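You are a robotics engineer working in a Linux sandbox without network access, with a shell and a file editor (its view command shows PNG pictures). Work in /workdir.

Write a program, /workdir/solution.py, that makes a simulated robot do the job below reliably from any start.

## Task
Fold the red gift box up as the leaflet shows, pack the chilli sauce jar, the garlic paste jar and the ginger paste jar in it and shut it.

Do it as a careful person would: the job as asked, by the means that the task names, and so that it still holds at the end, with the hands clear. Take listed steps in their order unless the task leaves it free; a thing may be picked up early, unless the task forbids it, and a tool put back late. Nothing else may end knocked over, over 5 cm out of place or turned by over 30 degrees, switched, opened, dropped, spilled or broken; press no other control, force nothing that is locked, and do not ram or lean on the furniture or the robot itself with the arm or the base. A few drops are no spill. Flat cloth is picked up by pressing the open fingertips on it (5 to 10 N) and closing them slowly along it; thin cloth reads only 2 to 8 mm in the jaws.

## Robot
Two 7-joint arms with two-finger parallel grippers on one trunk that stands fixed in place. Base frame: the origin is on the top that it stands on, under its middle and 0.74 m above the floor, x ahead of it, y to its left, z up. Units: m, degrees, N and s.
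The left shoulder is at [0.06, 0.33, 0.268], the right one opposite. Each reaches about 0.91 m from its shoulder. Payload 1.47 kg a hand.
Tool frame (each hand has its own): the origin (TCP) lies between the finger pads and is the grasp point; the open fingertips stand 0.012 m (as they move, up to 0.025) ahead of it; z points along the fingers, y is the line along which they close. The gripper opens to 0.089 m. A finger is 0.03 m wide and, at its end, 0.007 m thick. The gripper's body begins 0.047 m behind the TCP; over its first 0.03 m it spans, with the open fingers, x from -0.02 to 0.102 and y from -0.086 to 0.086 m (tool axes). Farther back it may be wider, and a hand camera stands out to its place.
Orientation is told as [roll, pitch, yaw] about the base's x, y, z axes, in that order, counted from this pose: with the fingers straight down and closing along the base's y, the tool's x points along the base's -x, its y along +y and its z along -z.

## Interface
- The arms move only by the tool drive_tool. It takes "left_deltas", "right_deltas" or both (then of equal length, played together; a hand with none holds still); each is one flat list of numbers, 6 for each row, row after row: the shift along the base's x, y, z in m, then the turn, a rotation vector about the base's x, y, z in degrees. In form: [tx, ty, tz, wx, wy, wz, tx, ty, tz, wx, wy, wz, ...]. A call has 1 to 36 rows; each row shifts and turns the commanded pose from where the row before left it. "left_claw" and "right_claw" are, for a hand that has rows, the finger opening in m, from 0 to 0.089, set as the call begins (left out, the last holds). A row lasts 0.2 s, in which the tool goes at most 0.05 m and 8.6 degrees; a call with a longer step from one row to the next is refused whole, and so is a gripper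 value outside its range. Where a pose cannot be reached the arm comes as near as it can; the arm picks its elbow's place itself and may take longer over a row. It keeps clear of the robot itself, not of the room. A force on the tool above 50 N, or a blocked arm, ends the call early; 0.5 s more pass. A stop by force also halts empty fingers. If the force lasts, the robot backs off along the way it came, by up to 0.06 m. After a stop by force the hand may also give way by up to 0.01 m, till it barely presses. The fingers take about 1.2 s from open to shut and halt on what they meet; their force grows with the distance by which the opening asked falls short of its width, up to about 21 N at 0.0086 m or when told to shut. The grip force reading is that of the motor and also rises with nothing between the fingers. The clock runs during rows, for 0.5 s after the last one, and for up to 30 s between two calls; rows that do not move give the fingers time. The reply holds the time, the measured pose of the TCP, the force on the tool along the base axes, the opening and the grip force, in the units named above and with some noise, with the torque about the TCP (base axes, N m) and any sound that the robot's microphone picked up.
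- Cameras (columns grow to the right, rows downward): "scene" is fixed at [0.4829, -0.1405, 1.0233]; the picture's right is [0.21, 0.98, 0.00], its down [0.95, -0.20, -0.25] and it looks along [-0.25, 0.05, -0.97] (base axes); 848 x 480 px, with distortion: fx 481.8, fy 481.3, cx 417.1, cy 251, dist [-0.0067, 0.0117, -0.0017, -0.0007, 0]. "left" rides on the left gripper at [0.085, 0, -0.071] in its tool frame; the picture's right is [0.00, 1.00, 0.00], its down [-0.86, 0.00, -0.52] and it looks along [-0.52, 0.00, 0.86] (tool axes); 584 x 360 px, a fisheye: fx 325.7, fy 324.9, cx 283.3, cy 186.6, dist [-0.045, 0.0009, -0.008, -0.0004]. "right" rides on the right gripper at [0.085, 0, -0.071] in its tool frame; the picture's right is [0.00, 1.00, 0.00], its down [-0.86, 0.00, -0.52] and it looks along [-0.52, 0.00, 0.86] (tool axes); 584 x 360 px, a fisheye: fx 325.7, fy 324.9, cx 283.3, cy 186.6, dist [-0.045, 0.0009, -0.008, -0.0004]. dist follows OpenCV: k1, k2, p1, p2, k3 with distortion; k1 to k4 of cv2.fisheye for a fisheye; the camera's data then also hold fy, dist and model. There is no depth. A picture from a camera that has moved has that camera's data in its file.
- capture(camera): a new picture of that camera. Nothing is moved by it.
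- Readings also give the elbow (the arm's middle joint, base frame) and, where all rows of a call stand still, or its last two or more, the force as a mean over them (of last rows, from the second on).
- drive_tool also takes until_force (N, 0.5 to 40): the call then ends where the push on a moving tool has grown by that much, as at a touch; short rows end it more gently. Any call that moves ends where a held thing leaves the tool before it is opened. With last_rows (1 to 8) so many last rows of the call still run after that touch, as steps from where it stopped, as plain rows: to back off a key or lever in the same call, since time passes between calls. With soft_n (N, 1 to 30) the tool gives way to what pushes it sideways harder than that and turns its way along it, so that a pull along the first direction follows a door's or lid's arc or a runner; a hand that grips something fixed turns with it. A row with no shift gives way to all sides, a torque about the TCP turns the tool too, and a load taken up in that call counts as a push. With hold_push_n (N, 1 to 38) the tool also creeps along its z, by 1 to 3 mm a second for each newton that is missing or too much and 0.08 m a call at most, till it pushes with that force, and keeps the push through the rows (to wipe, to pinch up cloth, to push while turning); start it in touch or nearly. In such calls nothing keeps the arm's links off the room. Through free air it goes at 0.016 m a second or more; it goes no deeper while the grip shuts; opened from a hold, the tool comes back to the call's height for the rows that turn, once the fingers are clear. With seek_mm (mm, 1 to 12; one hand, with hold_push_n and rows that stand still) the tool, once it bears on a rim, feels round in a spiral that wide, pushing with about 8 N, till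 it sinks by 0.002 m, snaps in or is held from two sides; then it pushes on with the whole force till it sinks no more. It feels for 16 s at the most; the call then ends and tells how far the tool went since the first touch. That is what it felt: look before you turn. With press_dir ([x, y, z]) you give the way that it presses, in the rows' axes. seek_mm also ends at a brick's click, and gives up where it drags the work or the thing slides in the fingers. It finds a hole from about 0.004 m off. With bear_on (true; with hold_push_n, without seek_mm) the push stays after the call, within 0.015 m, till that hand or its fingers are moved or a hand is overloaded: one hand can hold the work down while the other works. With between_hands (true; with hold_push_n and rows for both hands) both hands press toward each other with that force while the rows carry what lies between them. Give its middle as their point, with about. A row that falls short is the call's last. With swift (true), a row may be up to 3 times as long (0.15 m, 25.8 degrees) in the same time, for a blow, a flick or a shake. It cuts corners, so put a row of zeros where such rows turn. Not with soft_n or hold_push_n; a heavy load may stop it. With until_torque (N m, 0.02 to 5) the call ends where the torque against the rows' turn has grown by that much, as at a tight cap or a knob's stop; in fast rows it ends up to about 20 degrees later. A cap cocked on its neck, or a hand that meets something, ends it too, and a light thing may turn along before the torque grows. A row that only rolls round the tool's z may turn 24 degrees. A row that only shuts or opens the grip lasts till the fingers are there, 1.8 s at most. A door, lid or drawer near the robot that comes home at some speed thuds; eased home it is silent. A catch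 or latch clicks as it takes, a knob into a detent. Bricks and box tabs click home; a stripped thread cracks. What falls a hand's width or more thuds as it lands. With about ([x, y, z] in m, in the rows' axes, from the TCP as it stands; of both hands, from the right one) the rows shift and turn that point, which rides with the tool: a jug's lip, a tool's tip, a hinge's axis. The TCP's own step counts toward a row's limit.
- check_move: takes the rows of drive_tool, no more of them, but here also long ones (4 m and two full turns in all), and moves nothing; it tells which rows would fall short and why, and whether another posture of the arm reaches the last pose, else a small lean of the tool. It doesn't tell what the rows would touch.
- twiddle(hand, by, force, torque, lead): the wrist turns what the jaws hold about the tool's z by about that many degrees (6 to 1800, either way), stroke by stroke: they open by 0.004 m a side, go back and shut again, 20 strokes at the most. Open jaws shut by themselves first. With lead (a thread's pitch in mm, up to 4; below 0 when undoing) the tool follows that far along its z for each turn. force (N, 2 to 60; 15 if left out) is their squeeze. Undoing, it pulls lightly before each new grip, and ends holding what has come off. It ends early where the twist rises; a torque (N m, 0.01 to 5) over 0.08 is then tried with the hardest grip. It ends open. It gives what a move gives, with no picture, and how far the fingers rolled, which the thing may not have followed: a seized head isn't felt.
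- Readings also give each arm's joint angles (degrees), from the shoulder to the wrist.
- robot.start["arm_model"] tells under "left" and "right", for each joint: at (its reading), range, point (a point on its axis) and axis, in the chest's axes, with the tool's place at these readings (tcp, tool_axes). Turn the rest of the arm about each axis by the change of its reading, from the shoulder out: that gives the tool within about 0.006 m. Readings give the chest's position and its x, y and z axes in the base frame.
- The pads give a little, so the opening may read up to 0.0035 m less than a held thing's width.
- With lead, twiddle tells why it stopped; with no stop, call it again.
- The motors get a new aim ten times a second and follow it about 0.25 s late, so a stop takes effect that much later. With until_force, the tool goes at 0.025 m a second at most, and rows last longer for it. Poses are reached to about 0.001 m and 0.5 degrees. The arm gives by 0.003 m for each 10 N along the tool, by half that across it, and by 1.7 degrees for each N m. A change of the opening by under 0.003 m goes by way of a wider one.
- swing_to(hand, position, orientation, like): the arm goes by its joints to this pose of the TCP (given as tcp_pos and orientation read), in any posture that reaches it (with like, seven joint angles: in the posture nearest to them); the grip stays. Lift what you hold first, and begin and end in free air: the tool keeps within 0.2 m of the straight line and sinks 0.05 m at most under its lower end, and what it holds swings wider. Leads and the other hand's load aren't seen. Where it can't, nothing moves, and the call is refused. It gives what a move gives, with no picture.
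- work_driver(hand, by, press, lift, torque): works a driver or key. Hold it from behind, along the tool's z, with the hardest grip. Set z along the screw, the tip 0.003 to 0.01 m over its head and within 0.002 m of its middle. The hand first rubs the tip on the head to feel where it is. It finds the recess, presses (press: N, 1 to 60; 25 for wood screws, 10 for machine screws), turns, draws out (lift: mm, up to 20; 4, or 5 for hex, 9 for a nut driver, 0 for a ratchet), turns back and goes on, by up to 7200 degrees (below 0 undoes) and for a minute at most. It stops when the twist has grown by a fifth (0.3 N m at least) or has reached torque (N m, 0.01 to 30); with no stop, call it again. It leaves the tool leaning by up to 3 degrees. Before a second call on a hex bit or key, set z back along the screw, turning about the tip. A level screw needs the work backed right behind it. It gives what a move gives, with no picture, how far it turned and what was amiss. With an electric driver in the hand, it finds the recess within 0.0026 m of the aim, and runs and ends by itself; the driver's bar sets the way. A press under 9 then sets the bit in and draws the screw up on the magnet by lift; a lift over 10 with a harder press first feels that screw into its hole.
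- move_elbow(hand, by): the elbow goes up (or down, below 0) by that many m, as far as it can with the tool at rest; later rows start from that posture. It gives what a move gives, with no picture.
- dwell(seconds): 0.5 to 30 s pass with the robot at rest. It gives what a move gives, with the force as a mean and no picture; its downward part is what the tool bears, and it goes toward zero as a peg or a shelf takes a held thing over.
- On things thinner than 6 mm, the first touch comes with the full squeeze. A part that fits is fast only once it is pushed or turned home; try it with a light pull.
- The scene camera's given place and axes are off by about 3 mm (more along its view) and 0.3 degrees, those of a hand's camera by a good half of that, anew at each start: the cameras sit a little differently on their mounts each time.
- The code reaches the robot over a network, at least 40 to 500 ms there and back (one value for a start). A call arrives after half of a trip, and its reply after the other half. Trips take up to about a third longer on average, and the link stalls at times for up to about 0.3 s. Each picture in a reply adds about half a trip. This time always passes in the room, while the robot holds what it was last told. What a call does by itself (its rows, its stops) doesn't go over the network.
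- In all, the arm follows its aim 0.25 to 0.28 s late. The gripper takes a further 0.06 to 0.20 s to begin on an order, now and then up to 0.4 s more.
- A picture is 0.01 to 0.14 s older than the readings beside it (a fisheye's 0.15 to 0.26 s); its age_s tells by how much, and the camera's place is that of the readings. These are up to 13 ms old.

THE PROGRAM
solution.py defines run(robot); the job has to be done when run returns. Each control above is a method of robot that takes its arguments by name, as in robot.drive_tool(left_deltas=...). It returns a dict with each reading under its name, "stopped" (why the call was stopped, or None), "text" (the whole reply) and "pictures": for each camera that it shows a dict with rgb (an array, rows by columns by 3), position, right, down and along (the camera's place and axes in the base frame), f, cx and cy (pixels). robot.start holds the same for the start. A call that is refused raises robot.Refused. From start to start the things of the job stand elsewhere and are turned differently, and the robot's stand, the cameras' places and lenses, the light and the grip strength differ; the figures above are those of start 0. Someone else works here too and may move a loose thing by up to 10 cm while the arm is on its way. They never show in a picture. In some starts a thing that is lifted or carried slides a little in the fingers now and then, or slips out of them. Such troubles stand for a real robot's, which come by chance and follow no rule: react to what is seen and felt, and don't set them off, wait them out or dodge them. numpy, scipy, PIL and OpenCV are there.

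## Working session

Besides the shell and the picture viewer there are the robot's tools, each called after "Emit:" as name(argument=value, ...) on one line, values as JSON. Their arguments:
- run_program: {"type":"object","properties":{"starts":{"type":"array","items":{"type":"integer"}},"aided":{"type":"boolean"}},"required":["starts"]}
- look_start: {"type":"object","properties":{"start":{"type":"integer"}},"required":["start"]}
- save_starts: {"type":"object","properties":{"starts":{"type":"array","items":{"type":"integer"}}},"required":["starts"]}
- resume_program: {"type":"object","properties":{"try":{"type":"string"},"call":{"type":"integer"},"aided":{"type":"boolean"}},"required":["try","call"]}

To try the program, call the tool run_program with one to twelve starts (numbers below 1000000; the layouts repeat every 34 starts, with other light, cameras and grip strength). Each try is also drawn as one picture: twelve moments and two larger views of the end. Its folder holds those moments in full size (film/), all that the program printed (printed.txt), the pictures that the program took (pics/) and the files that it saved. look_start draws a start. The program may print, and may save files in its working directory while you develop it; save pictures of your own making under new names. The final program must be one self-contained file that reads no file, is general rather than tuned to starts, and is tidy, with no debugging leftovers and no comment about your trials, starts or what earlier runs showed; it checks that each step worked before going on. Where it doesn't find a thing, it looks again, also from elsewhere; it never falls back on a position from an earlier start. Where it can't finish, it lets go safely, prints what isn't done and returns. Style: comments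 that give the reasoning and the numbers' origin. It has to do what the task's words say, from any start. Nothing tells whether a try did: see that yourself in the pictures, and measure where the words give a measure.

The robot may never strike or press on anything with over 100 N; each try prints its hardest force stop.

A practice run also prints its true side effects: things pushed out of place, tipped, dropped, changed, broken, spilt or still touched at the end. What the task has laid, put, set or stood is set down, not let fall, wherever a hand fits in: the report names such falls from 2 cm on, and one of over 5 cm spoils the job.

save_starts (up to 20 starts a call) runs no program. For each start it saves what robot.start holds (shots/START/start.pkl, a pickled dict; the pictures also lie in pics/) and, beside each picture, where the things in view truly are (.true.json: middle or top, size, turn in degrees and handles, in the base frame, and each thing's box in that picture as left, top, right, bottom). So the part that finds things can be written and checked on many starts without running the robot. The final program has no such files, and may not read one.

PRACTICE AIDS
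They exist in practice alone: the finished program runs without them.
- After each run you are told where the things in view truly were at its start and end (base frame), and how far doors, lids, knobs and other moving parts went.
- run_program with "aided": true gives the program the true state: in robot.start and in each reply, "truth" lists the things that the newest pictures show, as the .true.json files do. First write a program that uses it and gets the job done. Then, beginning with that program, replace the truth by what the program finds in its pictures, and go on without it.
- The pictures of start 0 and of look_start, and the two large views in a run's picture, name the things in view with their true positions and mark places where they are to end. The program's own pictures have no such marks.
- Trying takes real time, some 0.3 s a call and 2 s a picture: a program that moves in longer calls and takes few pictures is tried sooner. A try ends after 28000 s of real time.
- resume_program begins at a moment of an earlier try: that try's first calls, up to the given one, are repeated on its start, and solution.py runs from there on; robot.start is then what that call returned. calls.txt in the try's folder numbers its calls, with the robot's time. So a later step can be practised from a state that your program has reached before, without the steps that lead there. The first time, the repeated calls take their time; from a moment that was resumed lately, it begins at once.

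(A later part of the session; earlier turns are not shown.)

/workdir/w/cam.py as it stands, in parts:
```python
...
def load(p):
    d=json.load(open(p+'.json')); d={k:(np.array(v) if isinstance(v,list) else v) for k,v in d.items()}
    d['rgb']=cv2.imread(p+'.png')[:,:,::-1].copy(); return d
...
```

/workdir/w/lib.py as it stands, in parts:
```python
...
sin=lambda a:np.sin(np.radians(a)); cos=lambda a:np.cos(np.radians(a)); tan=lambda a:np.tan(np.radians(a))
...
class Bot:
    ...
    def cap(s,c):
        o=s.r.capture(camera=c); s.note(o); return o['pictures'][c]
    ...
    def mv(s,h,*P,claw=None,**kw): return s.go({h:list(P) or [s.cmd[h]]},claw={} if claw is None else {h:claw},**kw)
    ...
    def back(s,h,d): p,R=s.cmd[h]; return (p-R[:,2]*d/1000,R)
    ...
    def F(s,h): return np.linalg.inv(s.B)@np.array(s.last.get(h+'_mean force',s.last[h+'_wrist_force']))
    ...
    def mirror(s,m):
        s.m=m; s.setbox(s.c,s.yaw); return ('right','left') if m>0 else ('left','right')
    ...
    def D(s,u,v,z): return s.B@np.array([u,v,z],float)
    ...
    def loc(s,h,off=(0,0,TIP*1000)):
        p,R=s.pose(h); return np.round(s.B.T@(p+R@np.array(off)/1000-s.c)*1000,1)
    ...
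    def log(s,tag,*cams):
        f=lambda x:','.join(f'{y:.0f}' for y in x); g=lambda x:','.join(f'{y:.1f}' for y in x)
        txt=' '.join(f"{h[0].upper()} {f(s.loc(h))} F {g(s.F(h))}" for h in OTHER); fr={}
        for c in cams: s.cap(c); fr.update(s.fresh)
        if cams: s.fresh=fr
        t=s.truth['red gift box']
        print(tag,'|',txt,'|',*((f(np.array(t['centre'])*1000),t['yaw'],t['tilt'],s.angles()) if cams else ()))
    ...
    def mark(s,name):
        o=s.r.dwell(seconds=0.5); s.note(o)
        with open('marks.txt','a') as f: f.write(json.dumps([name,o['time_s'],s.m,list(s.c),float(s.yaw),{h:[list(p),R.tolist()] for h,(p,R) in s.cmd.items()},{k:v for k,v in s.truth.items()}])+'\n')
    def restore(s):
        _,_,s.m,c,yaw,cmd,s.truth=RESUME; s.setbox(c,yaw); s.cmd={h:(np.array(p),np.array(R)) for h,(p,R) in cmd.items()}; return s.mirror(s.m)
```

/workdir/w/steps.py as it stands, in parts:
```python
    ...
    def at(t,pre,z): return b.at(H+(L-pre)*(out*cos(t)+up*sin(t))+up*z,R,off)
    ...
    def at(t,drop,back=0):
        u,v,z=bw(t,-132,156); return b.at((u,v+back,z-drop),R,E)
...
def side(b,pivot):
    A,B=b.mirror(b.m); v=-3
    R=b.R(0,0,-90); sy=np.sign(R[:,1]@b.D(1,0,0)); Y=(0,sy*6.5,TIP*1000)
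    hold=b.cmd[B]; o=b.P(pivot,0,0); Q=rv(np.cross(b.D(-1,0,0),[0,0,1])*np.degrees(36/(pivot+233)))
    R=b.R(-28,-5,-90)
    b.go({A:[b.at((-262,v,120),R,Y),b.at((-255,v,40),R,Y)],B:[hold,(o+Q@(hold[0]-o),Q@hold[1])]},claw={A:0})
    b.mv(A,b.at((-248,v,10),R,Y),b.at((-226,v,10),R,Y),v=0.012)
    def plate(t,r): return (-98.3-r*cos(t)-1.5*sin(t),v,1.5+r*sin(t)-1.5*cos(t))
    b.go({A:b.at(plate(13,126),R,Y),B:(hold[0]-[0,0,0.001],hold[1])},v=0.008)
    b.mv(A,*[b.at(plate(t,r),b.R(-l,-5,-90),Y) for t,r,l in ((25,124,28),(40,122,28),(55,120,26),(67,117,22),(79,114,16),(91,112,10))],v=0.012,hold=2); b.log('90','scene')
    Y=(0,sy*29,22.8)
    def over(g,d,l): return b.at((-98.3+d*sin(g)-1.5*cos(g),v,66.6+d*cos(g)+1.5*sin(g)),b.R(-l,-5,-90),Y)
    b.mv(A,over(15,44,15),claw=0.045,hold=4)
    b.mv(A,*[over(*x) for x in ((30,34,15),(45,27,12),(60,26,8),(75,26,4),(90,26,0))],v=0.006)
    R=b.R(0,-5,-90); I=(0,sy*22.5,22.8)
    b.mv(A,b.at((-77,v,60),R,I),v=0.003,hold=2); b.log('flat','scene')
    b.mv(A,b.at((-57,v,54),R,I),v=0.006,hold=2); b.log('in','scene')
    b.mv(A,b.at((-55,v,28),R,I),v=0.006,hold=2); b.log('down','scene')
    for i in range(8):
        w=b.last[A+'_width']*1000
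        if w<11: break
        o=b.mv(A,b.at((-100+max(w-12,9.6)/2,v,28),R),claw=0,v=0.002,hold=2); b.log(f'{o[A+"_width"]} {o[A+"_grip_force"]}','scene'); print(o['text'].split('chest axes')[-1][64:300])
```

```bash
cd /workdir; cat w/geo.py; cat w/e13.py w/e14.py w/e9.py; cat res.py mk.sh last.sh w/sheet.py; ls runs/038_start7 runs/038_start7/pics | head -60; cat runs/038_start7/printed.txt
```

```text
import numpy as np, sys, cv2
sys.path.insert(0,'/workdir/w')
from lib import *
from kin import arms
def rect(u0,u1,v0,v1): return [(u0,v0),(u1,v0),(u1,v1),(u0,v1)]
# name: (parent, hinge point, fold axis (rot by +angle lifts the panel), outline)
PAN={'floor':(None,None,None,rect(-98.3,98.3,-56.5,56.5)),
 'FW':('floor',(0,-56.5),(-1,0),rect(-95,95,-121.5,-56.5)),'BW':('floor',(0,56.5),(1,0),rect(-95,95,56.5,121.5)),
 'LID':('BW',(0,121.5),(1,0),rect(-87.5,87.5,121.5,234)),'TF':('LID',(0,234),(1,0),rect(-82,82,234,292))}
for s,n in ((-1,'A'),(1,'B')):
    M=lambda P:[(s*u,v) for u,v in P]
    ear=[(95,60),(147,60),(147,104),(123,119),(95,119)]
    PAN['BE'+n]=('BW',(s*95,0),(0,-s),M(ear)); PAN['FE'+n]=('FW',(s*95,0),(0,-s),M([(u,-v) for u,v in ear]))
    PAN['W'+n]=('LID',(s*87.5,0),(0,-s),M([(87.5,125),(95,125),(120,142),(143,170),(143,208),(87.5,228)]))
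    PAN['O'+n]=('floor',(s*98.3,0),(0,-s),M(rect(98.3,163.4,-57.5,57.5))); PAN['T'+n]=('O'+n,(s*163.4,0),(0,-s),M(rect(163.4,170,-55,55)))
    PAN['I'+n]=('T'+n,(s*170,0),(0,-s),M([(170,-54),(233.5,-51),(233.5,51),(170,54)]))
def samples(P,d=3):
    P=np.array(P,float); lo,hi=P.min(0),P.max(0)
    g=np.stack(np.meshgrid(np.arange(lo[0],hi[0],d*2),np.arange(lo[1],hi[1],d*2)),-1).reshape(-1,2)
    g=g[[cv2.pointPolygonTest(P.astype(np.float32),tuple(x),False)>=0 for x in g]]
    e=[a+(b-a)*np.linspace(0,1,int(np.linalg.norm(b-a)/d)+2)[:,None] for a,b in zip(P,np.roll(P,1,0))]
    g=np.vstack([g]+e); return np.c_[g,np.full(len(g),1.5)]
S={k:samples(v[3]) for k,v in PAN.items()}
def pose(ang):
    T={}
    for k,(par,h,ax,_) in PAN.items():
        if par is None: T[k]=(np.eye(3),np.zeros(3)); continue
        Q=rv(np.array([*ax,0])*ang.get(k,0)); h=np.array([*h,1.5]); R,t=T[par]; T[k]=(R@Q,t+R@(h-Q@h))
    return T
def points(ang): T=pose(ang); return {k:S[k]@T[k][0].T+T[k][1] for k in S}
def hand(w):
    dz=np.interp(w,[0,30,50,70,89],[24.3,24.5,22.8,19,12])-24.3; h=w/2; lk=np.interp(w,[0,89],[50,86]); B={}
    for s,n in((1,'+'),(-1,'-')):
        Y=lambda a,b:sorted((s*a,s*b))
        B['tip'+n]=[(-14.5,14.5),Y(h,h+6.5),(16+dz,24.3+dz)]; B['fing'+n]=[(-16,16),Y(h,h+12.5),(-12+dz,16+dz)]
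        B['lnk1'+n]=[(-16,16),Y(h+3,h+22),(-24+dz,-12+dz)]; B['lnk2'+n]=[(-16,16),Y(h*.5+5,(h+22+lk)/2),(-32+dz,-24+dz)]; B['lnk3'+n]=[(-18,18),Y(0,lk),(-52+dz,-32+dz)]
    B['body0']=[(-22,22),(-52,52),(-77,-47)]; B['body']=[(-37,37),(-52,52),(-160,-77)]; B['wrist']=[(-48,48),(-48,48),(-260,-150)]
    B['block']=[(-55,-30),(-16,16),(-120,-73)]; B['cam']=[(75,110),(-18,18),(-98,-60)]; B['strut']=[(30,90),(-8,8),(-140,-85)]
    return {k:np.array(v,float) for k,v in B.items()}
def clear(b,ps,w,ang,skip=(),n=3):
    """smallest gaps (mm) between hand pose ps (base frame) and panels / table"""
    p,R=ps; out=[]; H=hand(w)
    for k,P in points(ang).items():
        if k in skip: continue
        Q=((P@b.B.T/1000+b.c)-p)@R*1000; best=(1e9,)
        for nme,bx in H.items():
            d=np.abs(Q-bx.mean(1))-(bx[:,1]-bx[:,0])/2; sd=(np.linalg.norm(np.maximum(d,0),axis=1)+np.minimum(d.max(1),0)).min()-1.5
            best=min(best,(round(sd),k,nme))
        out.append(best)
    z=min((round((p[2]*1000+R[2]@bx.mean(1)-np.abs(R[2])@(bx[:,1]-bx[:,0])/2)),'table',k) for k,bx in H.items()); out.append(z)
    return ' '.join(f'{k}/{h}:{d}' for d,k,h in sorted(out)[:n])
ARM=arms()
def ik(h,ps,q0=None):
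    a=ARM[h]; s=1 if h=='left' else -1
    q,e=a.ik(ps[0],ps[1],q0 if q0 is not None else [50,0,0,110,0,70,0],bias=lambda q:np.array([0,0,-q[2],0,0,0,0]),n=60)
    P=a.fk(q)[2]; return q,f"q={q.round().astype(int)} e={e*1000:.0f} wrist={np.linalg.norm(P[4]-P[0]):.3f}"
class Fake(Bot):
    def __init__(s,c,yaw=90,m=-1): s.m=m; s.setbox([*c,0],yaw)
def handpts(ps,w):
    P=[]
    for bx in hand(w).values():
        g=[np.linspace(a,c,int((c-a)/8)+2) for a,c in bx]; P.append(np.stack(np.meshgrid(*g),-1).reshape(-1,3))
    return np.vstack(P)@ps[1].T+ps[0]*1000
def hh(p1,w1,p2,w2):
    from scipy.spatial import cKDTree
    return round(cKDTree(handpts(p1,w1)).query(handpts(p2,w2))[0].min())
def run(robot):
    b=Bot(robot); A,B=b.restore(); side(b,233); b.mark('side1')
    b.mv(A,claw=0.03,hold=5); b.mv(A,b.rel(A,0,0,80)); b.log('off','scene',A)
def run(robot):
    b=Bot(robot); A,B=b.restore()
    def say(o): b.log(f'{o[A+"_width"]} {o[A+"_grip_force"]}','scene'); print([l for l in o['text'].split('\n') if 'sound' in l or 'heard' in l or 'click' in l],[k for k in o if not k.startswith(('left','right'))])
    say(b.mv(A,hold=4)); b.cap(A); b.cap(B)
    for i in range(4): say(b.mv(A,b.rel(A,0,0,-3),v=0.002,hold=2))
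    b.cap(A); say(b.mv(A,claw=0.03,hold=5)); say(b.mv(A,b.rel(A,0,0,80))); b.cap(A)
def run(robot):
    b=Bot(robot); b.cap('scene'); print(b.box())
    home(b); front_wall(b); b.box(); back_wall(b); overfold_back(b); print('-----')
    A,B=b.mirror(b.m); b.unpin(B,110); b.cap('scene'); b.box(); pin_floor(b,B); front_over(b); assert b.ang('front wall')>75
    to_work(b,b.m); ear(b,1); ear(b,-1)
    to_work(b,-b.m); ear(b,1); ear(b,-1)
    A,B=b.mirror(b.m); b.unpin(B,110); b.log('end','scene',A)
#!/usr/bin/env python3
# res.py mark exp.py [run] : build solution.py that resumes at the newest such mark
import sys,glob,json,os
for d in sorted(glob.glob('/workdir/runs/'+(sys.argv[3] if len(sys.argv)>3 else '')+'*'),reverse=True):
    f=glob.glob(d+'/**/marks.txt',recursive=True)
    M=[m for m in map(json.loads,open(f[0])) if m[0]==sys.argv[1]] if f else []
    if M: break
m=M[-1]; calls=[l.split() for l in open(d+'/calls.txt')]
c=min((c for c in calls if c[3]=='dwell'),key=lambda c:abs(float(c[1])-m[1]))
os.system('cd /workdir; ./mk.sh '+sys.argv[2]); open('/workdir/solution.py','a').write('\nRESUME='+repr(m)+'\n')
print('try',d[9:],'call',c[0],c[1],m[1])
#!/bin/bash
cat w/lib.py w/steps.py "$@" > solution.py; python3 -m py_compile solution.py
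#!/bin/bash
d=$(ls -d /workdir/runs/* | tail -1); head -${1:-40} $d/printed.txt | cut -c1-${2:-200}
import sys,cv2,numpy as np,glob
# sheet.py run [prefix ...] -> w/v.png
run=glob.glob(f'/workdir/runs/{sys.argv[1]}*')[0]
fs=sorted(glob.glob(run+'/pics/*.png'))
if len(sys.argv)>2:
    fs=fs[int(sys.argv[2]):] if sys.argv[2].startswith('-') else [f for f in fs if any(f.split('/')[-1].startswith(p) for p in sys.argv[2:])]
ims=[]
for f in fs:
    im=cv2.resize(cv2.imread(f),(636,370)); cv2.putText(im,f.split('/')[-1][:-4],(4,18),0,0.6,(0,255,0),2); ims.append(im)
n=2 if len(ims)<=4 else 3
if len(ims)==1: n=1
while len(ims)%n: ims.append(ims[0]*0)
cv2.imwrite('/workdir/w/v.png',np.vstack([np.hstack(ims[i:i+n]) for i in range(0,len(ims),n)]))
runs/038_start7:
calls.txt
film
film.png
marks.txt
pics
printed.txt
solution.py

runs/038_start7/pics:
219_scene.json
219_scene.png
223_scene.json
223_scene.png
225_scene.json
225_scene.png
227_scene.json
227_scene.png
229_scene.json
229_scene.png
231_scene.json
231_scene.png
233_scene.json
233_scene.png
235_scene.json
235_scene.png
237_scene.json
237_scene.png
239_scene.json
239_scene.png
241_scene.json
241_scene.png
243_scene.json
243_scene.png
248_scene.json
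248_scene.png
249_left.json
249_left.png
90 | L -104,-1,113 F -0.7,-0.1,-0.1 R 67,-58,23 F 0.4,0.0,0.2 | 276,0,2 78.0 0 FW=87 LBE=90 LFE=93 LOW=1 RBE=91 RFE=91 RIW=5 RLW=1 ROW=89 RWT=6
flat | L -96,-2,63 F 1.8,-0.6,5.9 R 67,-58,22 F -0.6,0.1,-0.8 | 276,0,2 78.0 0 FW=88 LBE=90 LFE=93 LOW=1 RBE=88 RFE=91 RIW=14 RLW=1 ROW=85 RWT=76
in | L -80,-0,54 F -2.5,-0.6,3.0 R 68,-58,22 F 1.7,0.5,-1.3 | 276,0,2 78.0 0 BW=77 FW=88 LBE=90 LFE=93 LOW=1 RBE=102 RFE=91 RIW=10 RLW=1 ROW=90 RWT=74
down | L -78,-3,32 F -7.9,1.8,13.4 R 68,-59,22 F 3.8,-1.5,-0.6 | 276,-1,2 78.0 0 BW=77 FW=88 LBE=90 LFE=93 LOW=1 RBE=100 RFE=95 RIW=37 RLW=1 ROW=90 RWT=67
0.0521 8.6 | L -79,-3,32 F -4.3,0.9,10.8 R 68,-59,22 F 4.3,-1.2,-0.2 | 276,-1,2 78.0 0 BW=78 FW=88 LBE=90 LFE=93 LOW=1 RBE=99 RFE=94 RIW=39 RLW=1 ROW=90 RWT=67

0.0521 8.6 | L -79,-3,32 F -4.6,0.4,10.6 R 68,-59,22 F 4.3,-1.2,-0.1 | 276,-1,2 78.0 0 BW=78 FW=88 LBE=90 LFE=93 LOW=1 RBE=99 RFE=94 RIW=39 RLW=1 ROW=90 RWT=67

0.0521 8.4 | L -79,-3,32 F -4.7,0.1,10.6 R 68,-59,22 F 4.3,-1.1,-0.0 | 276,-1,2 78.0 0 BW=78 FW=88 LBE=90 LFE=93 LOW=1 RBE=98 RFE=94 RIW=39 RLW=1 ROW=90 RWT=68

0.0521 8.4 | L -79,-3,32 F -4.7,0.4,10.2 R 68,-59,22 F 4.2,-1.1,-0.3 | 276,-1,2 78.0 0 BW=78 FW=88 LBE=90 LFE=93 LOW=1 RBE=98 RFE=94 RIW=39 RLW=1 ROW=90 RWT=68

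0.0521 8.1 | L -79,-3,32 F -4.5,0.4,10.4 R 68,-59,22 F 4.7,-1.0,0.0 | 276,-1,2 78.0 0 BW=78 FW=88 LBE=90 LFE=93 LOW=1 RBE=98 RFE=94 RIW=39 RLW=1 ROW=90 RWT=68

0.0516 7.6 | L -79,-3,32 F -4.5,0.2,9.9 R 68,-59,22 F 4.2,-1.3,-0.3 | 276,-1,2 78.0 0 BW=78 FW=88 LBE=90 LFE=93 LOW=1 RBE=98 RFE=94 RIW=39 RLW=1 ROW=90 RWT=68

0.0516 7.7 | L -79,-3,32 F -4.1,1.6,9.9 R 68,-59,22 F 4.5,-1.3,-0.1 | 276,-1,2 78.0 0 BW=78 FW=88 LBE=90 LFE=93 LOW=1 RBE=98 RFE=93 RIW=39 RLW=1 ROW=90 RWT=69

0.0516 7.7 | L -79,-3,32 F -4.2,1.6,10.1 R 68,-59,22 F 4.6,-1.4,0.0 | 276,-1,2 78.0 0 BW=78 FW=88 LBE=90 LFE=93 LOW=1 RBE=98 RFE=92 RIW=39 RLW=1 ROW=90 RWT=69

STOP stopped in row 3 (left hand): the held thing left the tool; the comman
off | L -81,-2,106 F -1.2,-0.4,-0.4 R 67,-59,23 F -0.0,-0.6,-0.3 | 277,1,5 78.0 2 FW=88 LBE=90 LFE=93 LOW=2 RBE=91 RFE=91 RIW=25 RLW=1 ROW=75 RWT=52
```

```bash
cd /workdir; python3 - <<'E'
import cv2,numpy as np
fs=['219','223','225','227','229','243']
ims=[]
import json,sys
sys.path.insert(0,'w')
for f in fs:
    im=cv2.imread(f'runs/038_start7/pics/{f}_scene.png')
    ims.append(im)
print(ims[0].shape)
cv2.imwrite('w/v.png',ims[2])
E
cat w/cam.py
```

```text
(480, 848, 3)
import numpy as np, cv2, json
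def load(p):
    d=json.load(open(p+'.json')); d={k:(np.array(v) if isinstance(v,list) else v) for k,v in d.items()}
    d['rgb']=cv2.imread(p+'.png')[:,:,::-1].copy(); return d
def project(pic,P):
    P=np.asarray(P,float)-pic['position']
    x,y,z=P@pic['right'],P@pic['down'],P@pic['along']
    k=pic['dist']
    if pic['model']=='fisheye':
        r=np.hypot(x,y)+1e-12; t=np.arctan2(r,z); t2=t*t
        s=t*(1+t2*(k[0]+t2*(k[1]+t2*(k[2]+t2*k[3]))))/r; a,b=x*s,y*s; ok=t<1.3
    else:
        ok=z>0.02; zz=np.where(ok,z,1); x,y=x/zz,y/zz; r2=x*x+y*y; s=1+r2*(k[0]+r2*(k[1]+r2*k[4]))
        a=x*s+2*k[2]*x*y+k[3]*(r2+2*x*x); b=y*s+k[2]*(r2+2*y*y)+2*k[3]*x*y; ok&=r2<2
    return np.stack([np.where(ok,pic['cx']+pic['f']*a,-1e4),np.where(ok,pic['cy']+pic['fy']*b,-1e4)],-1)
```

View /workdir/w/v.png

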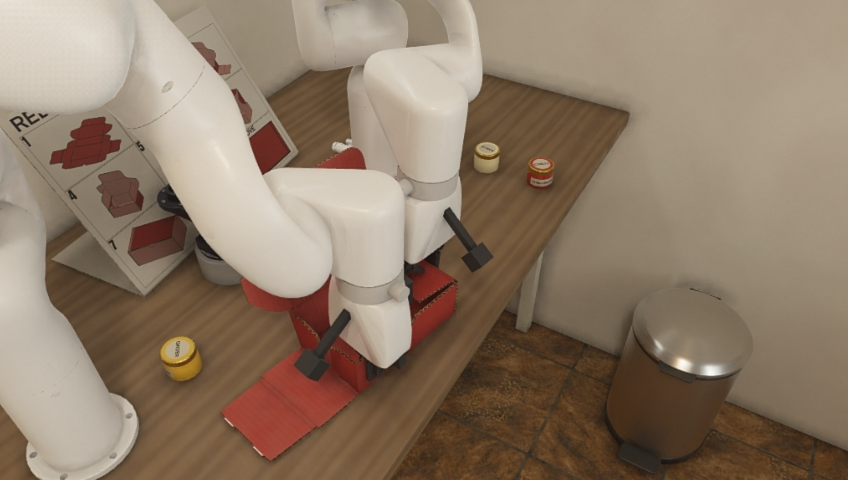

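```bash
cd /workdir; cat > w/crop.py <<'E'
import sys,cv2,numpy as np,glob
# crop.py run x0 y0 x1 y1 scale prefix...
run=glob.glob(f'/workdir/runs/{sys.argv[1]}*')[0]; x0,y0,x1,y1=map(int,sys.argv[2:6]); s=float(sys.argv[6])
fs=sorted(glob.glob(run+'/pics/*.png')); fs=[f for f in fs if any(f.split('/')[-1].startswith(p) for p in sys.argv[7:])] if len(sys.argv)>7 else [f for f in fs if 'scene' in f]
ims=[]
for f in fs:
    im=cv2.resize(cv2.imread(f)[y0:y1,x0:x1],None,fx=s,fy=s,interpolation=cv2.INTER_CUBIC); im=(255*(im/255.)**0.7).astype(np.uint8); cv2.putText(im,f.split('/')[-1][:-4],(4,18),0,0.6,(0,255,0),2); ims.append(im)
n=min(len(ims),3)
while len(ims)%n: ims.append(ims[0]*0)
cv2.imwrite('/workdir/w/v.png',np.vstack([np.hstack(ims[i:i+n]) for i in range(0,len(ims),n)]))
E
python3 w/crop.py 038 380 210 490 330 4 219 223 225 227 243 248
```

```text
(no output)
```

View /workdir/w/v.png

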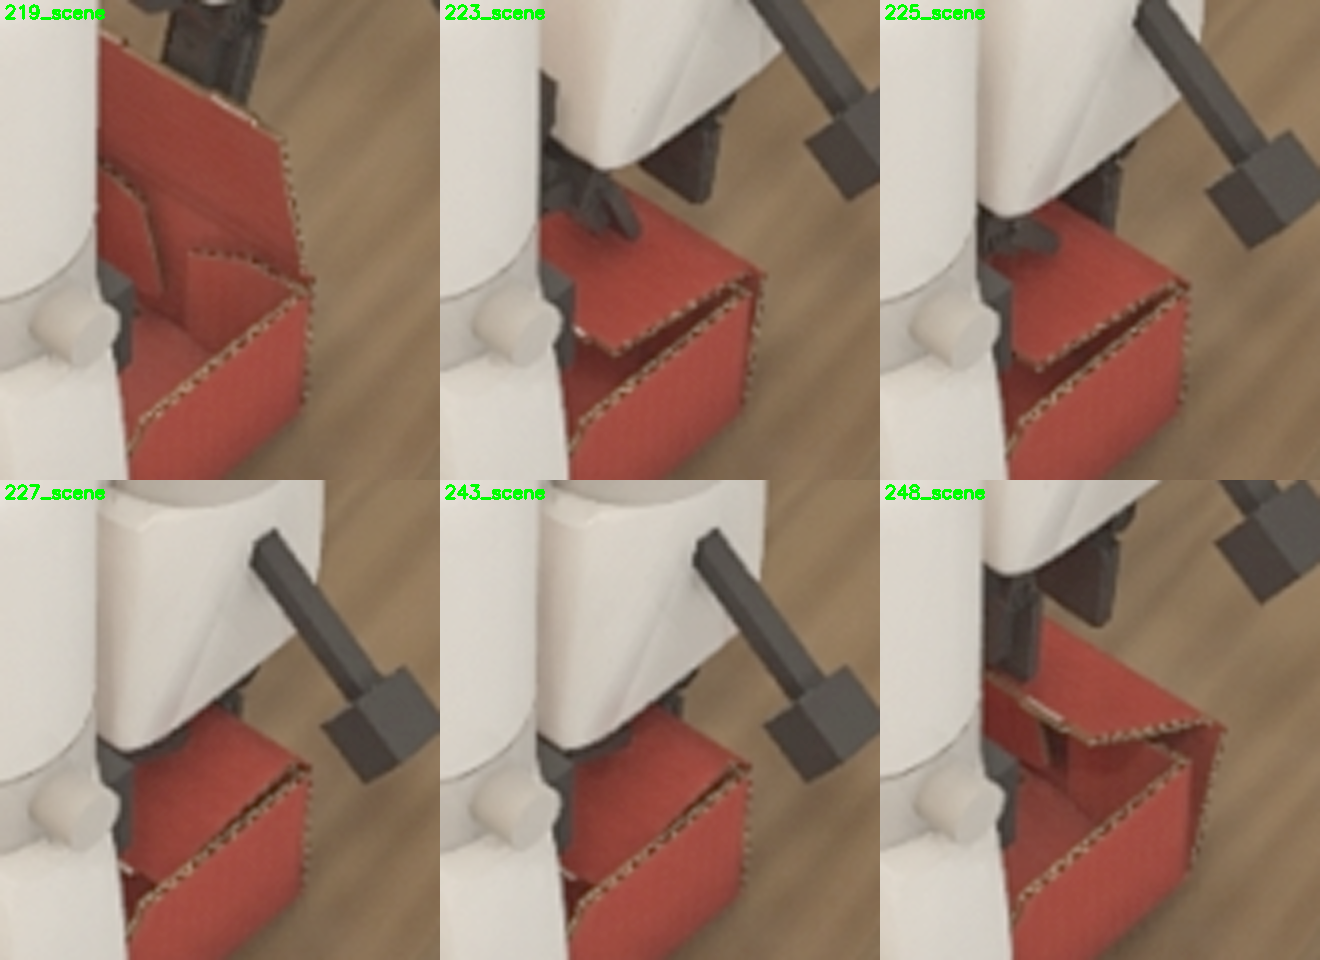

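```bash
cd /workdir; cat runs/035_start7/printed.txt | tail -22 | cut -c1-220; echo; cat runs/036_start7/printed.txt | cut -c1-220; ls runs/036_start7/pics | grep png; python3 - <<'E'
import json
for x in json.load(open('shots/7/pics/000_scene.true.json')) if isinstance(json.load(open('shots/7/pics/000_scene.true.json')),list) else json.load(open('shots/7/pics/000_scene.true.json')).get('things'):
    if 'inner' in x['name'] or x['name']=='red gift box' or 'tuck' in x['name']: print(x)
E
```

```text
grip 0.0026 [52.5, 12.6, -4.2, 135.0, 3.1, 34.5, 110.7] [0.1327, -0.2417, 0.5424]
carried | L -243,2,158 F -0.9,-1.0,0.7 R 65,-58,23 F 0.6,-0.1,-0.7 | 276,2,2 78.0 0 BW=76 FW=88 LBE=90 LFE=93 RFE=91 RLW=1
under | L -230,-1,7 F -0.3,0.2,0.1 R 71,-58,34 F 1.2,0.2,-0.5 | 275,-1,14 78.0 7 BW=76 FW=83 LBE=90 LFE=93 LOW=4 RFE=91 RIW=1 ROW=2 RWT=1
set | L -226,-1,24 F -0.9,0.1,-0.3 R 67,-58,22 F 1.1,0.4,-0.4 | 276,0,2 78.0 0 BW=76 FW=88 LBE=90 LFE=93 LOW=1 RBE=91 RFE=91 RIW=7 ROW=14 RWT=8
90 | L -104,-1,113 F -0.4,0.1,-0.5 R 67,-59,23 F 0.7,0.4,0.2 | 276,0,2 78.0 0 FW=88 LBE=90 LFE=93 LOW=1 RBE=91 RFE=91 RIW=5 RLW=1 ROW=89 RWT=6
open | L -114,-2,104 F -1.4,-0.3,-0.1 R 67,-59,23 F 1.3,-0.1,0.1 | 276,0,2 78.0 0 FW=88 LBE=90 LFE=93 LOW=1 RBE=91 RFE=91 RIW=10 RLW=1 ROW=90 RWT=12
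flat | L -79,-2,67 F -0.7,-0.7,2.7 R 67,-59,22 F 1.1,0.6,-1.7 | 276,0,2 78.0 0 BW=77 FW=88 LBE=90 LFE=93 LOW=1 RBE=98 RFE=91 RIW=28 RLW=1 ROW=90 RWT=67
down | L -80,-2,50 F 0.4,-0.6,3.4 R 67,-59,22 F 0.5,0.3,-1.6 | 276,0,2 78.0 0 BW=77 FW=88 LBE=90 LFE=93 LOW=1 RBE=96 RFE=91 RIW=60 RLW=1 ROW=90 RWT=61
down | L -78,-2,28 F -4.7,-1.2,9.3 R 68,-59,22 F 1.5,-0.3,-1.7 | 276,0,2 78.0 0 BW=77 FW=88 LBE=90 LFE=93 LOW=1 RBE=93 RFE=91 RIW=92 RLW=1 ROW=90 RWT=53
30 0.0434 11.1 | L -83,-1,28 F -0.3,0.1,7.0 R 67,-58,22 F -0.5,0.4,-2.1 | 276,0,2 78.0 0 BW=77 FW=88 LBE=90 LFE=93 LOW=1 RBE=89 RFE=91 RIW=107 RLW=1 ROW=89 RWT=50

18 0.0374 12.8 | L -87,-3,30 F 5.0,0.4,7.2 R 65,-59,22 F -4.4,0.4,-2.6 | 277,2,2 78.0 0 BW=78 FW=88 LBE=90 LFE=93 LOW=1 RBE=89 RFE=91 RIW=112 RLW=1 ROW=90 RWT=51

9 0.0301 12.2 | L -90,-3,31 F 6.7,0.8,10.2 R 64,-59,23 F -5.1,0.8,-2.2 | 277,2,2 78.0 0 BW=79 FW=88 LBE=90 LFE=93 LOW=1 RBE=89 RFE=90 RIW=113 RLW=1 ROW=90 RWT=53


0.0092 19.4 | L -95,-2,27 F -3.1,-2.2,6.5 R 67,-58,22 F 1.6,0.2,-0.3 | 275,0,2 78.0 0 BW=80 FW=88 LBE=90 LFE=93 LOW=1 RBE=90 RFE=90 RIW=121 RLW=1 ROW=90 RWT=58
[] ['stopped', 'text', 'time_s', 'chest position', 'chest axes', 'truth', 'pictures']
0.0092 20.2 | L -95,-2,27 F -4.4,3.1,13.7 R 67,-58,22 F 1.9,0.3,-0.2 | 275,0,2 78.0 0 BW=81 FW=88 LBE=90 LFE=93 LOW=1 RFE=90 RIW=120 RLW=1 ROW=90 RWT=60
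[] ['stopped', 'text', 'time_s', 'chest position', 'chest axes', 'truth', 'pictures']
0.0092 19.4 | L -95,-2,27 F -5.8,6.3,21.9 R 67,-58,22 F 2.9,-0.4,-0.2 | 276,0,2 78.0 0 BW=81 FW=88 LBE=90 LFE=93 LOW=1 RFE=90 RIW=119 RLW=1 ROW=90 RWT=60
[] ['stopped', 'text', 'time_s', 'chest position', 'chest axes', 'truth', 'pictures']
0.0092 20.1 | L -95,-3,26 F -5.9,8.4,26.0 R 68,-58,22 F 3.0,-0.5,-0.5 | 276,0,2 78.0 0 BW=81 FW=88 LBE=90 LFE=93 LOW=1 RFE=90 RIW=119 RLW=1 ROW=90 RWT=61
[] ['stopped', 'text', 'time_s', 'chest position', 'chest axes', 'truth', 'pictures']
0.0092 20.3 | L -95,-3,24 F -6.2,6.1,26.0 R 68,-58,22 F 3.0,-0.7,-0.3 | 276,-1,2 78.0 0 BW=81 FW=88 LBE=90 LFE=93 LOW=1 RFE=90 RIW=118 RLW=1 ROW=90 RWT=62
[] ['stopped', 'text', 'time_s', 'chest position', 'chest axes', 'truth', 'pictures']
0.0302 0.2 | L -95,-2,13 F 0.3,0.6,2.2 R 66,-58,23 F -0.4,-0.0,0.1 | 276,1,2 78.0 0 BW=82 FW=88 LBE=90 LFE=93 LOW=1 RFE=90 RIW=112 RLW=1 ROW=90 RWT=55
[] ['stopped', 'text', 'time_s', 'chest position', 'chest axes', 'truth', 'pictures']
0.0302 0.0 | L -92,-0,93 F 0.5,0.1,-0.9 R 67,-58,22 F 0.0,0.0,0.0 | 276,1,5 78.0 2 FW=88 LBE=90 LFE=93 LOW=2 RBE=88 RFE=90 RIW=72 ROW=52 RWT=35
[] ['stopped', 'text', 'time_s', 'chest position', 'chest axes', 'truth', 'pictures']
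238_scene.png
239_left.png
240_right.png
242_scene.png
244_scene.png
246_scene.png
248_scene.png
249_left.png
251_scene.png
253_scene.png
254_left.png
{'name': 'red gift box', 'centre': [0.271, 0.104, 0.002], 'size': [0.196, 0.113, 0.003], 'yaw': 108.0, 'tilt': 0, 'foot_top_z': [0.0, 0.003], 'box': [360, 237, 462, 339]}
{'name': 'red gift box left inner wall', 'centre': [0.335, -0.088, 0.002], 'handles': [[0.342, -0.111, 0.002]], 'moves': 'turns', 'axis': [-0.95, -0.32, 0.0], 'pivot': [0.325, -0.057, 0.002], 'now': 0.0, 'shut_open': [90.0, 0.0], 'box': [336, 365, 426, 420]}
{'name': 'red gift box right inner wall', 'centre': [0.207, 0.296, 0.002], 'handles': [[0.2, 0.319, 0.002]], 'moves': 'turns', 'axis': [0.95, 0.32, 0.0], 'pivot': [0.217, 0.266, 0.002], 'now': 0.0, 'shut_open': [90.0, 0.0], 'box': [405, 188, 471, 218]}
```

```bash
cd /workdir; python3 w/crop.py 038 395 225 455 285 8 223 225 248; cp w/v.png w/v2.png; python3 w/sheet.py 036 
```

```text
(no output)
```

View /workdir/w/v2.png

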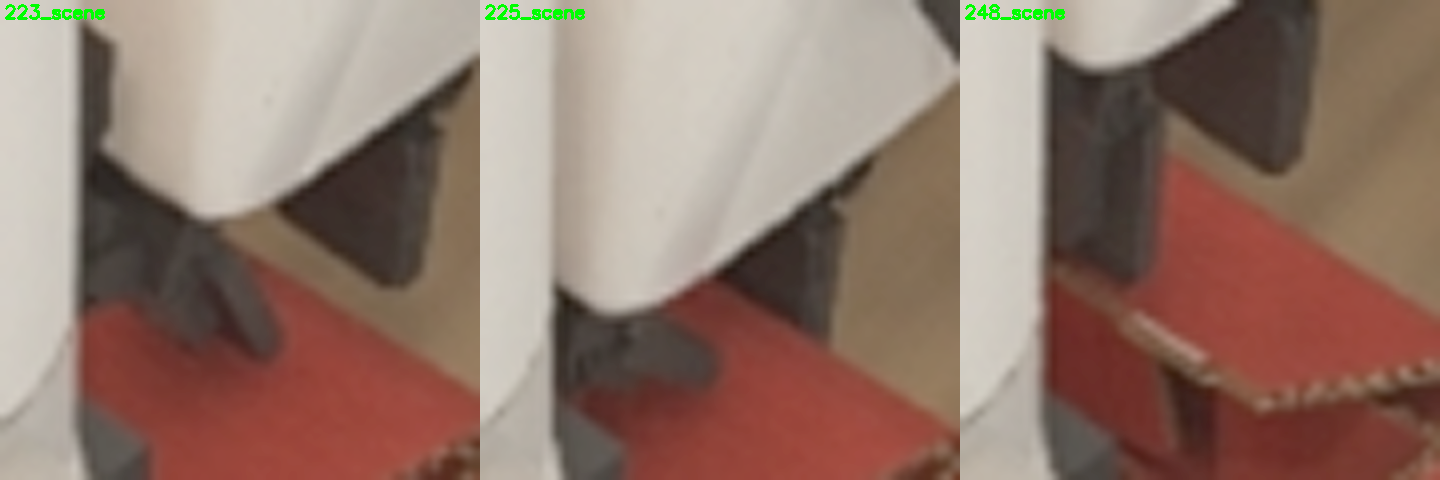

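```bash
cd /workdir; python3 w/sheet.py 036 239 240 249 254
```

```text
(no output)
```

View /workdir/w/v.png

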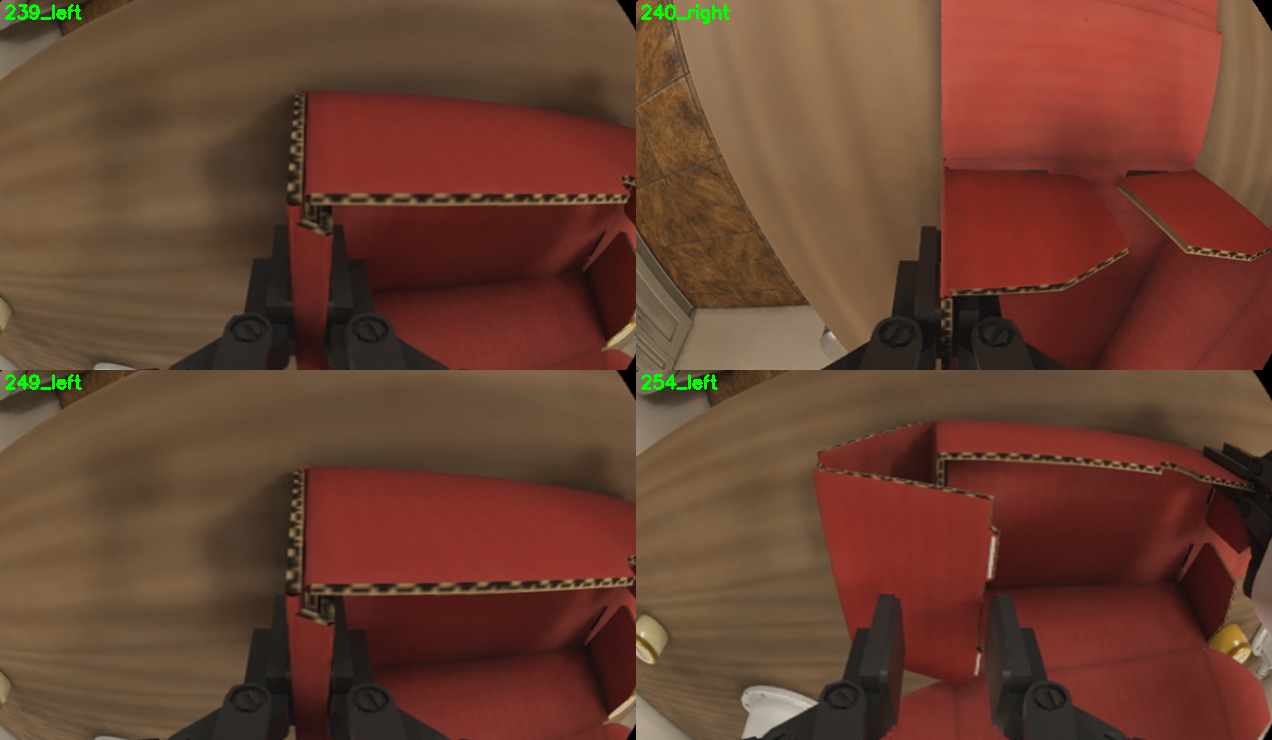

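```bash
cd /workdir; python3 - <<'E'
s=open('w/steps.py').read()
i=s.index("    Y=(0,sy*29,22.8)")
s=s[:i]+'''def roll_in(b,lean=25,v=10,d=42):
    A,B=b.mirror(b.m); R=b.R(0,0,-90); sy=np.sign(R[:,1]@b.D(1,0,0))
    def over(g,d,l,f): return b.at((-98.3+d*sin(g)-1.5*cos(g),v,66.6+d*cos(g)+1.5*sin(g)),b.R(-l,-f,-90),(14.5,sy*31.5,22.8))
    b.mv(A,over(15,44,15,8),claw=0.05,hold=4)
    b.mv(A,*[over(*x) for x in ((30,44,15,12),(45,44,12,16),(60,44,8,20),(75,46,4,lean))],v=0.008)
    R=b.R(0,-lean,-90)
    for a in (0,30,50,65,78,88):
        u=-92.5+d*cos(a)+1.5*sin(a); z=69.5-d*sin(a)+1.5*cos(a); w=max(u+100.7,11.5)
        b.mv(A,b.at((-100.7+w/2,v,z),R,(14.5,0,24)),claw=w/1000,v=0.005,hold=2); b.log(f'a{a} {w:.0f} {b.last[A+"_width"]}','scene',*([A] if a in(50,88) else []))
    for z in (14,10,8,6.5,5,3.5,2):
        o=b.mv(A,b.at((-95,v,z),R,(14.5,0,24)),v=0.003,hold=2); b.log(f'z{z} {b.loc(A,(14.5,0,24))[2]} {o[A+"_width"]}','scene'); print(o['text'].split('chest axes')[-1][64:300].strip(),end='')
        if b.F(A)[2]>32: break
    b.cap(A)
'''
open('w/steps.py','w').write(s)
E
cat > w/e13.py <<'E'
def run(robot):
    b=Bot(robot); A,B=b.restore(); side(b,233); b.mark('up90'); roll_in(b); b.mark('side1')
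    b.mv(A,claw=0.03,hold=5); b.mv(A,b.back(A,80)); b.log('off','scene',A)
E
./res.py held w/e13.py 035
```

```text
try runs/035_start7 call 171 347.1 347.1
```

Emit:
resume_program(try="runs/035_start7", call=171, aided=true)

```text
start 7: the program ran to its end; ended at 408 s after 46 calls; force stops 0; side effects: gift front is still touched; gift right inner is still touched; picture: runs/039_start7/film.png
truly, at the start (base frame, m): red gift box middle [0.271, 0.104, 0.002], turned 108.0 degrees; chilli sauce jar middle [0.332, 0.442, 0.02], turned 41.0 degrees; red gift box inside top [0.267, 0.103, 0.003], turned 108.0 degrees; garlic paste jar middle [0.227, 0.437, 0.02], turned 171.0 degrees; ginger paste jar middle [0.085, -0.189, 0.02], turned -48.0 degrees; red gift box left front ear middle [0.392, 0.018, 0.002], turned to -0.0 degrees (shut 90.0, open 0.0); red gift box left wall top middle [0.323, -0.054, 0.002], turned to 0.0 degrees (shut 90.0, open 0.0); red gift box left outer wall middle [0.312, -0.02, 0.002], turned to -0.0 degrees (shut 90.0, open 0.0); red gift box left inner wall middle [0.335, -0.088, 0.002], turned to 0.0 degrees (shut 90.0, open 0.0); red gift box front wall middle [0.355, 0.132, 0.002], turned to 0.0 degrees (shut 90.0, open 0.0); red gift box left back ear middle [0.226, -0.037, 0.002], turned to 0.0 degrees (shut 90.0, open 0.0); red gift box right inner wall middle [0.207, 0.296, 0.002], turned to 0.0 degrees (shut 90.0, open 0.0); red gift box right front ear middle [0.316, 0.246, 0.002], turned to -0.0 degrees (shut 90.0, open 0.0); red gift box right wall top middle [0.218, 0.263, 0.002], turned to 0.0 degrees (shut 90.0, open 0.0); red gift box back wall middle [0.186, 0.076, 0.002], turned to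 -0.0 degrees (shut 90.0, open 0.0); red gift box right outer wall middle [0.23, 0.228, 0.002], turned to -0.0 degrees (shut 90.0, open 0.0)
truly, at the end (base frame, m): red gift box middle [0.275, 0.0, 0.002], turned 78.0 degrees; chilli sauce jar middle [0.332, 0.442, 0.02], turned 41.0 degrees; red gift box inside top [0.272, 0.001, 0.003], turned 78.0 degrees; garlic paste jar middle [0.227, 0.437, 0.02], turned 171.0 degrees; ginger paste jar middle [0.085, -0.189, 0.02], turned -48.0 degrees; red gift box left front ear middle [0.288, -0.098, 0.034], turned to 93.1 degrees (shut 90.0, open 0.0); red gift box right inner wall middle [0.298, 0.103, 0.068], turned to 73.9 degrees (shut 90.0, open 0.0); red gift box right wall top middle [0.304, 0.133, 0.058], turned to 39.4 degrees (shut 90.0, open 0.0); red gift box front wall middle [0.332, -0.012, 0.034], turned to 87.8 degrees (shut 90.0, open 0.0); red gift box right front ear middle [0.327, 0.086, 0.034], turned to 89.4 degrees (shut 90.0, open 0.0); red gift box right outer wall middle [0.3, 0.115, 0.028], turned to 54.0 degrees (shut 90.0, open 0.0); red gift box right back ear middle [0.26, 0.101, 0.036], turned to 88.1 degrees (shut 90.0, open 0.0); red gift box left outer wall middle [0.248, -0.128, 0.002], turned to 0.5 degrees (shut 90.0, open 0.0); red gift box right lid wing middle [0.226, 0.125, 0.12], turned to 1.2 degrees (shut 90.0, open 0.0); red gift box left back ear middle [0.22, -0.085, 0.036], turned to 90.0 degrees (shut 90.0, open 0.0); red gift box left wall top middle [0.24, -0.163, 0.002], turned to 0.2 degrees (shut 90.0, open 0.0)
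truly, parts that move: red gift box left front ear turns from 90 (shut) to 0 (open) degrees: -0 at the start, -0 to 93.2 on the way, 93.1 at the end; red gift box left wall top turns from 90 (shut) to 0 (open) degrees: 0 at the start, 0 to 0.3 on the way, 0.2 at the end; red gift box left outer wall turns from 90 (shut) to 0 (open) degrees: -0 at the start, -0 to 3.6 on the way, 0.5 at the end; red gift box left inner wall turns from 90 (shut) to 0 (open) degrees: 0 at the start, 0 to 0.2 on the way, 0.2 at the end; red gift box front wall turns from 90 (shut) to 0 (open) degrees: 0 at the start, 0 to 88 on the way, 87.8 at the end; red gift box left back ear turns from 90 (shut) to 0 (open) degrees: 0 at the start, 0 to 90.1 on the way, 90 at the end; red gift box right inner wall turns from 90 (shut) to 0 (open) degrees: 0 at the start, 0 to 121.3 on the way, 73.9 at the end; red gift box right front ear turns from 90 (shut) to 0 (open) degrees: -0 at the start, -0 to 93.4 on the way, 89.4 at the end
76,0,2 78.0 0 FW=88 LBE=90 LFE=93 LOW=1 RBE=98 RFE=91 RIW=17 RLW=1 ROW=90 RWT=65
STOP stopped in row 7 (left hand): the held thing left the tool; the comman
a30 45 0.0456 | L -78,24,56 F -0.0,0.2,3.1 R 68,-58,22 F 1.0,-0.6,-0.6 | 275,0,2 78.0 0 BW=77 FW=88 LBE=90 LFE=93 LOW=1 RBE=96 RFE=93 RIW=56 RLW=1 ROW=90 RWT=62
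STOP stopped in row 4 (left hand): the held thing left the tool; the comman
a50 36 0.0361 | L -81,23,45 F -0.8,-0.9,3.0 R 68,-58,22 F 0.9,-0.3,0.2 | 275,-1,2 78.0 0 BW=77 FW=88 LBE=90 LFE=93 LOW=1 RBE=94 RFE=91 RIW=80 RLW=1 ROW=90 RWT=57
STOP stopped in row 4 (left hand): the held thing left the tool; the comman
a65 27 0.0271 | L -87,22,39 F 1.1,0.4,4.4 R 68,-58,22 F -0.3,0.1,-0.1 | 275,0,2 78.0 0 BW=78 FW=88 LBE=90 LFE=93 LOW=1 RFE=91 RIW=101 RLW=1 ROW=89 RWT=52
a78 18 0.0222 | L -89,22,37 F 1.9,-0.5,7.0 R 68,-58,22 F -0.1,0.3,0.0 | 275,0,2 78.0 0 BW=78 FW=88 LBE=90 LFE=93 LOW=1 RFE=91 RIW=109 RLW=1 ROW=89 RWT=51
a88 12 0.0175 | L -92,21,35 F 4.6,0.5,6.2 R 67,-58,22 F -2.8,0.1,-0.9 | 276,1,2 78.0 0 BW=79 FW=88 LBE=90 LFE=93 LOW=1 RFE=90 RIW=114 RLW=1 ROW=90 RWT=53
z14 16.7 0.0133 | L -94,20,22 F 1.2,-1.6,7.6 R 67,-58,22 F -2.6,1.0,-0.3 | 276,1,2 78.0 0 BW=80 FW=88 LBE=90 LFE=93 LOW=1 RFE=90 RIW=121 RLW=1 ROW=90 RWT=54
STOP stopped in row 4 (left hand): the held thing left the tool; the comman
z10 12.7 0.0121 | L -94,22,18 F 0.3,-1.3,3.8 R 67,-57,22 F -0.1,0.4,0.0 | 276,0,2 78.0 0 BW=81 FW=88 LBE=90 LFE=93 LOW=1 RFE=90 RIW=121 RLW=1 ROW=90 RWT=55
z8 11.9 0.0121 | L -94,21,18 F -1.2,0.7,9.3 R 67,-57,22 F 0.0,0.0,-0.1 | 276,0,2 78.0 0 BW=81 FW=88 LBE=90 LFE=93 LOW=1 RFE=90 RIW=119 RLW=1 ROW=90 RWT=57
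z6.5 11.4 0.0119 | L -94,21,17 F -2.1,2.3,12.5 R 67,-58,22 F -0.1,-0.5,-0.1 | 276,0,2 78.0 0 BW=81 FW=88 LBE=90 LFE=93 LOW=1 RFE=90 RIW=116 RLW=1 ROW=90 RWT=61
z5 10.7 0.0124 | L -94,21,16 F -2.1,1.8,15.6 R 67,-58,22 F 0.2,-0.7,0.0 | 276,0,2 78.0 0 BW=82 FW=88 LBE=90 LFE=93 LOW=1 RFE=90 RIW=112 RLW=1 ROW=90 RWT=65
0]]z3.5 10.3 0.0124 | L -94,21,16 F -3.4,2.9,18.4 R 67,-58,22 F 0.0,-1.5,-0.0 | 276,0,2 78.0 0 BW=82 FW=88 LBE=90 LFE=93 LOW=1 RFE=90 RIW=109 RLW=1 ROW=90 RWT=68
0]]z2 9.7 0.0124 | L -94,21,15 F -1.2,4.2,21.0 R 67,-58,22 F 0.2,-0.9,-0.0 | 276,0,2 78.0 0 BW=82 FW=88 LBE=90 LFE=93 LOW=1 RFE=90 RIW=108 RLW=1 ROW=90 RWT=69
0]]SHORT left [ 0.0018 -0.001   0.0089] [39.4, 8.9, 1.1, 140.4, 12.7, 51.9, 18.5] 
off | L -94,-10,84 F -0.5,-0.8,-0.2 R 67,-57,22 F -1.0,-0.1,0.0 | 275,0,2 78.0 0 FW=88 LBE=90 LFE=93 RBE=88 RFE=89 RIW=74 RLW=1 ROW=54 RWT=39
```

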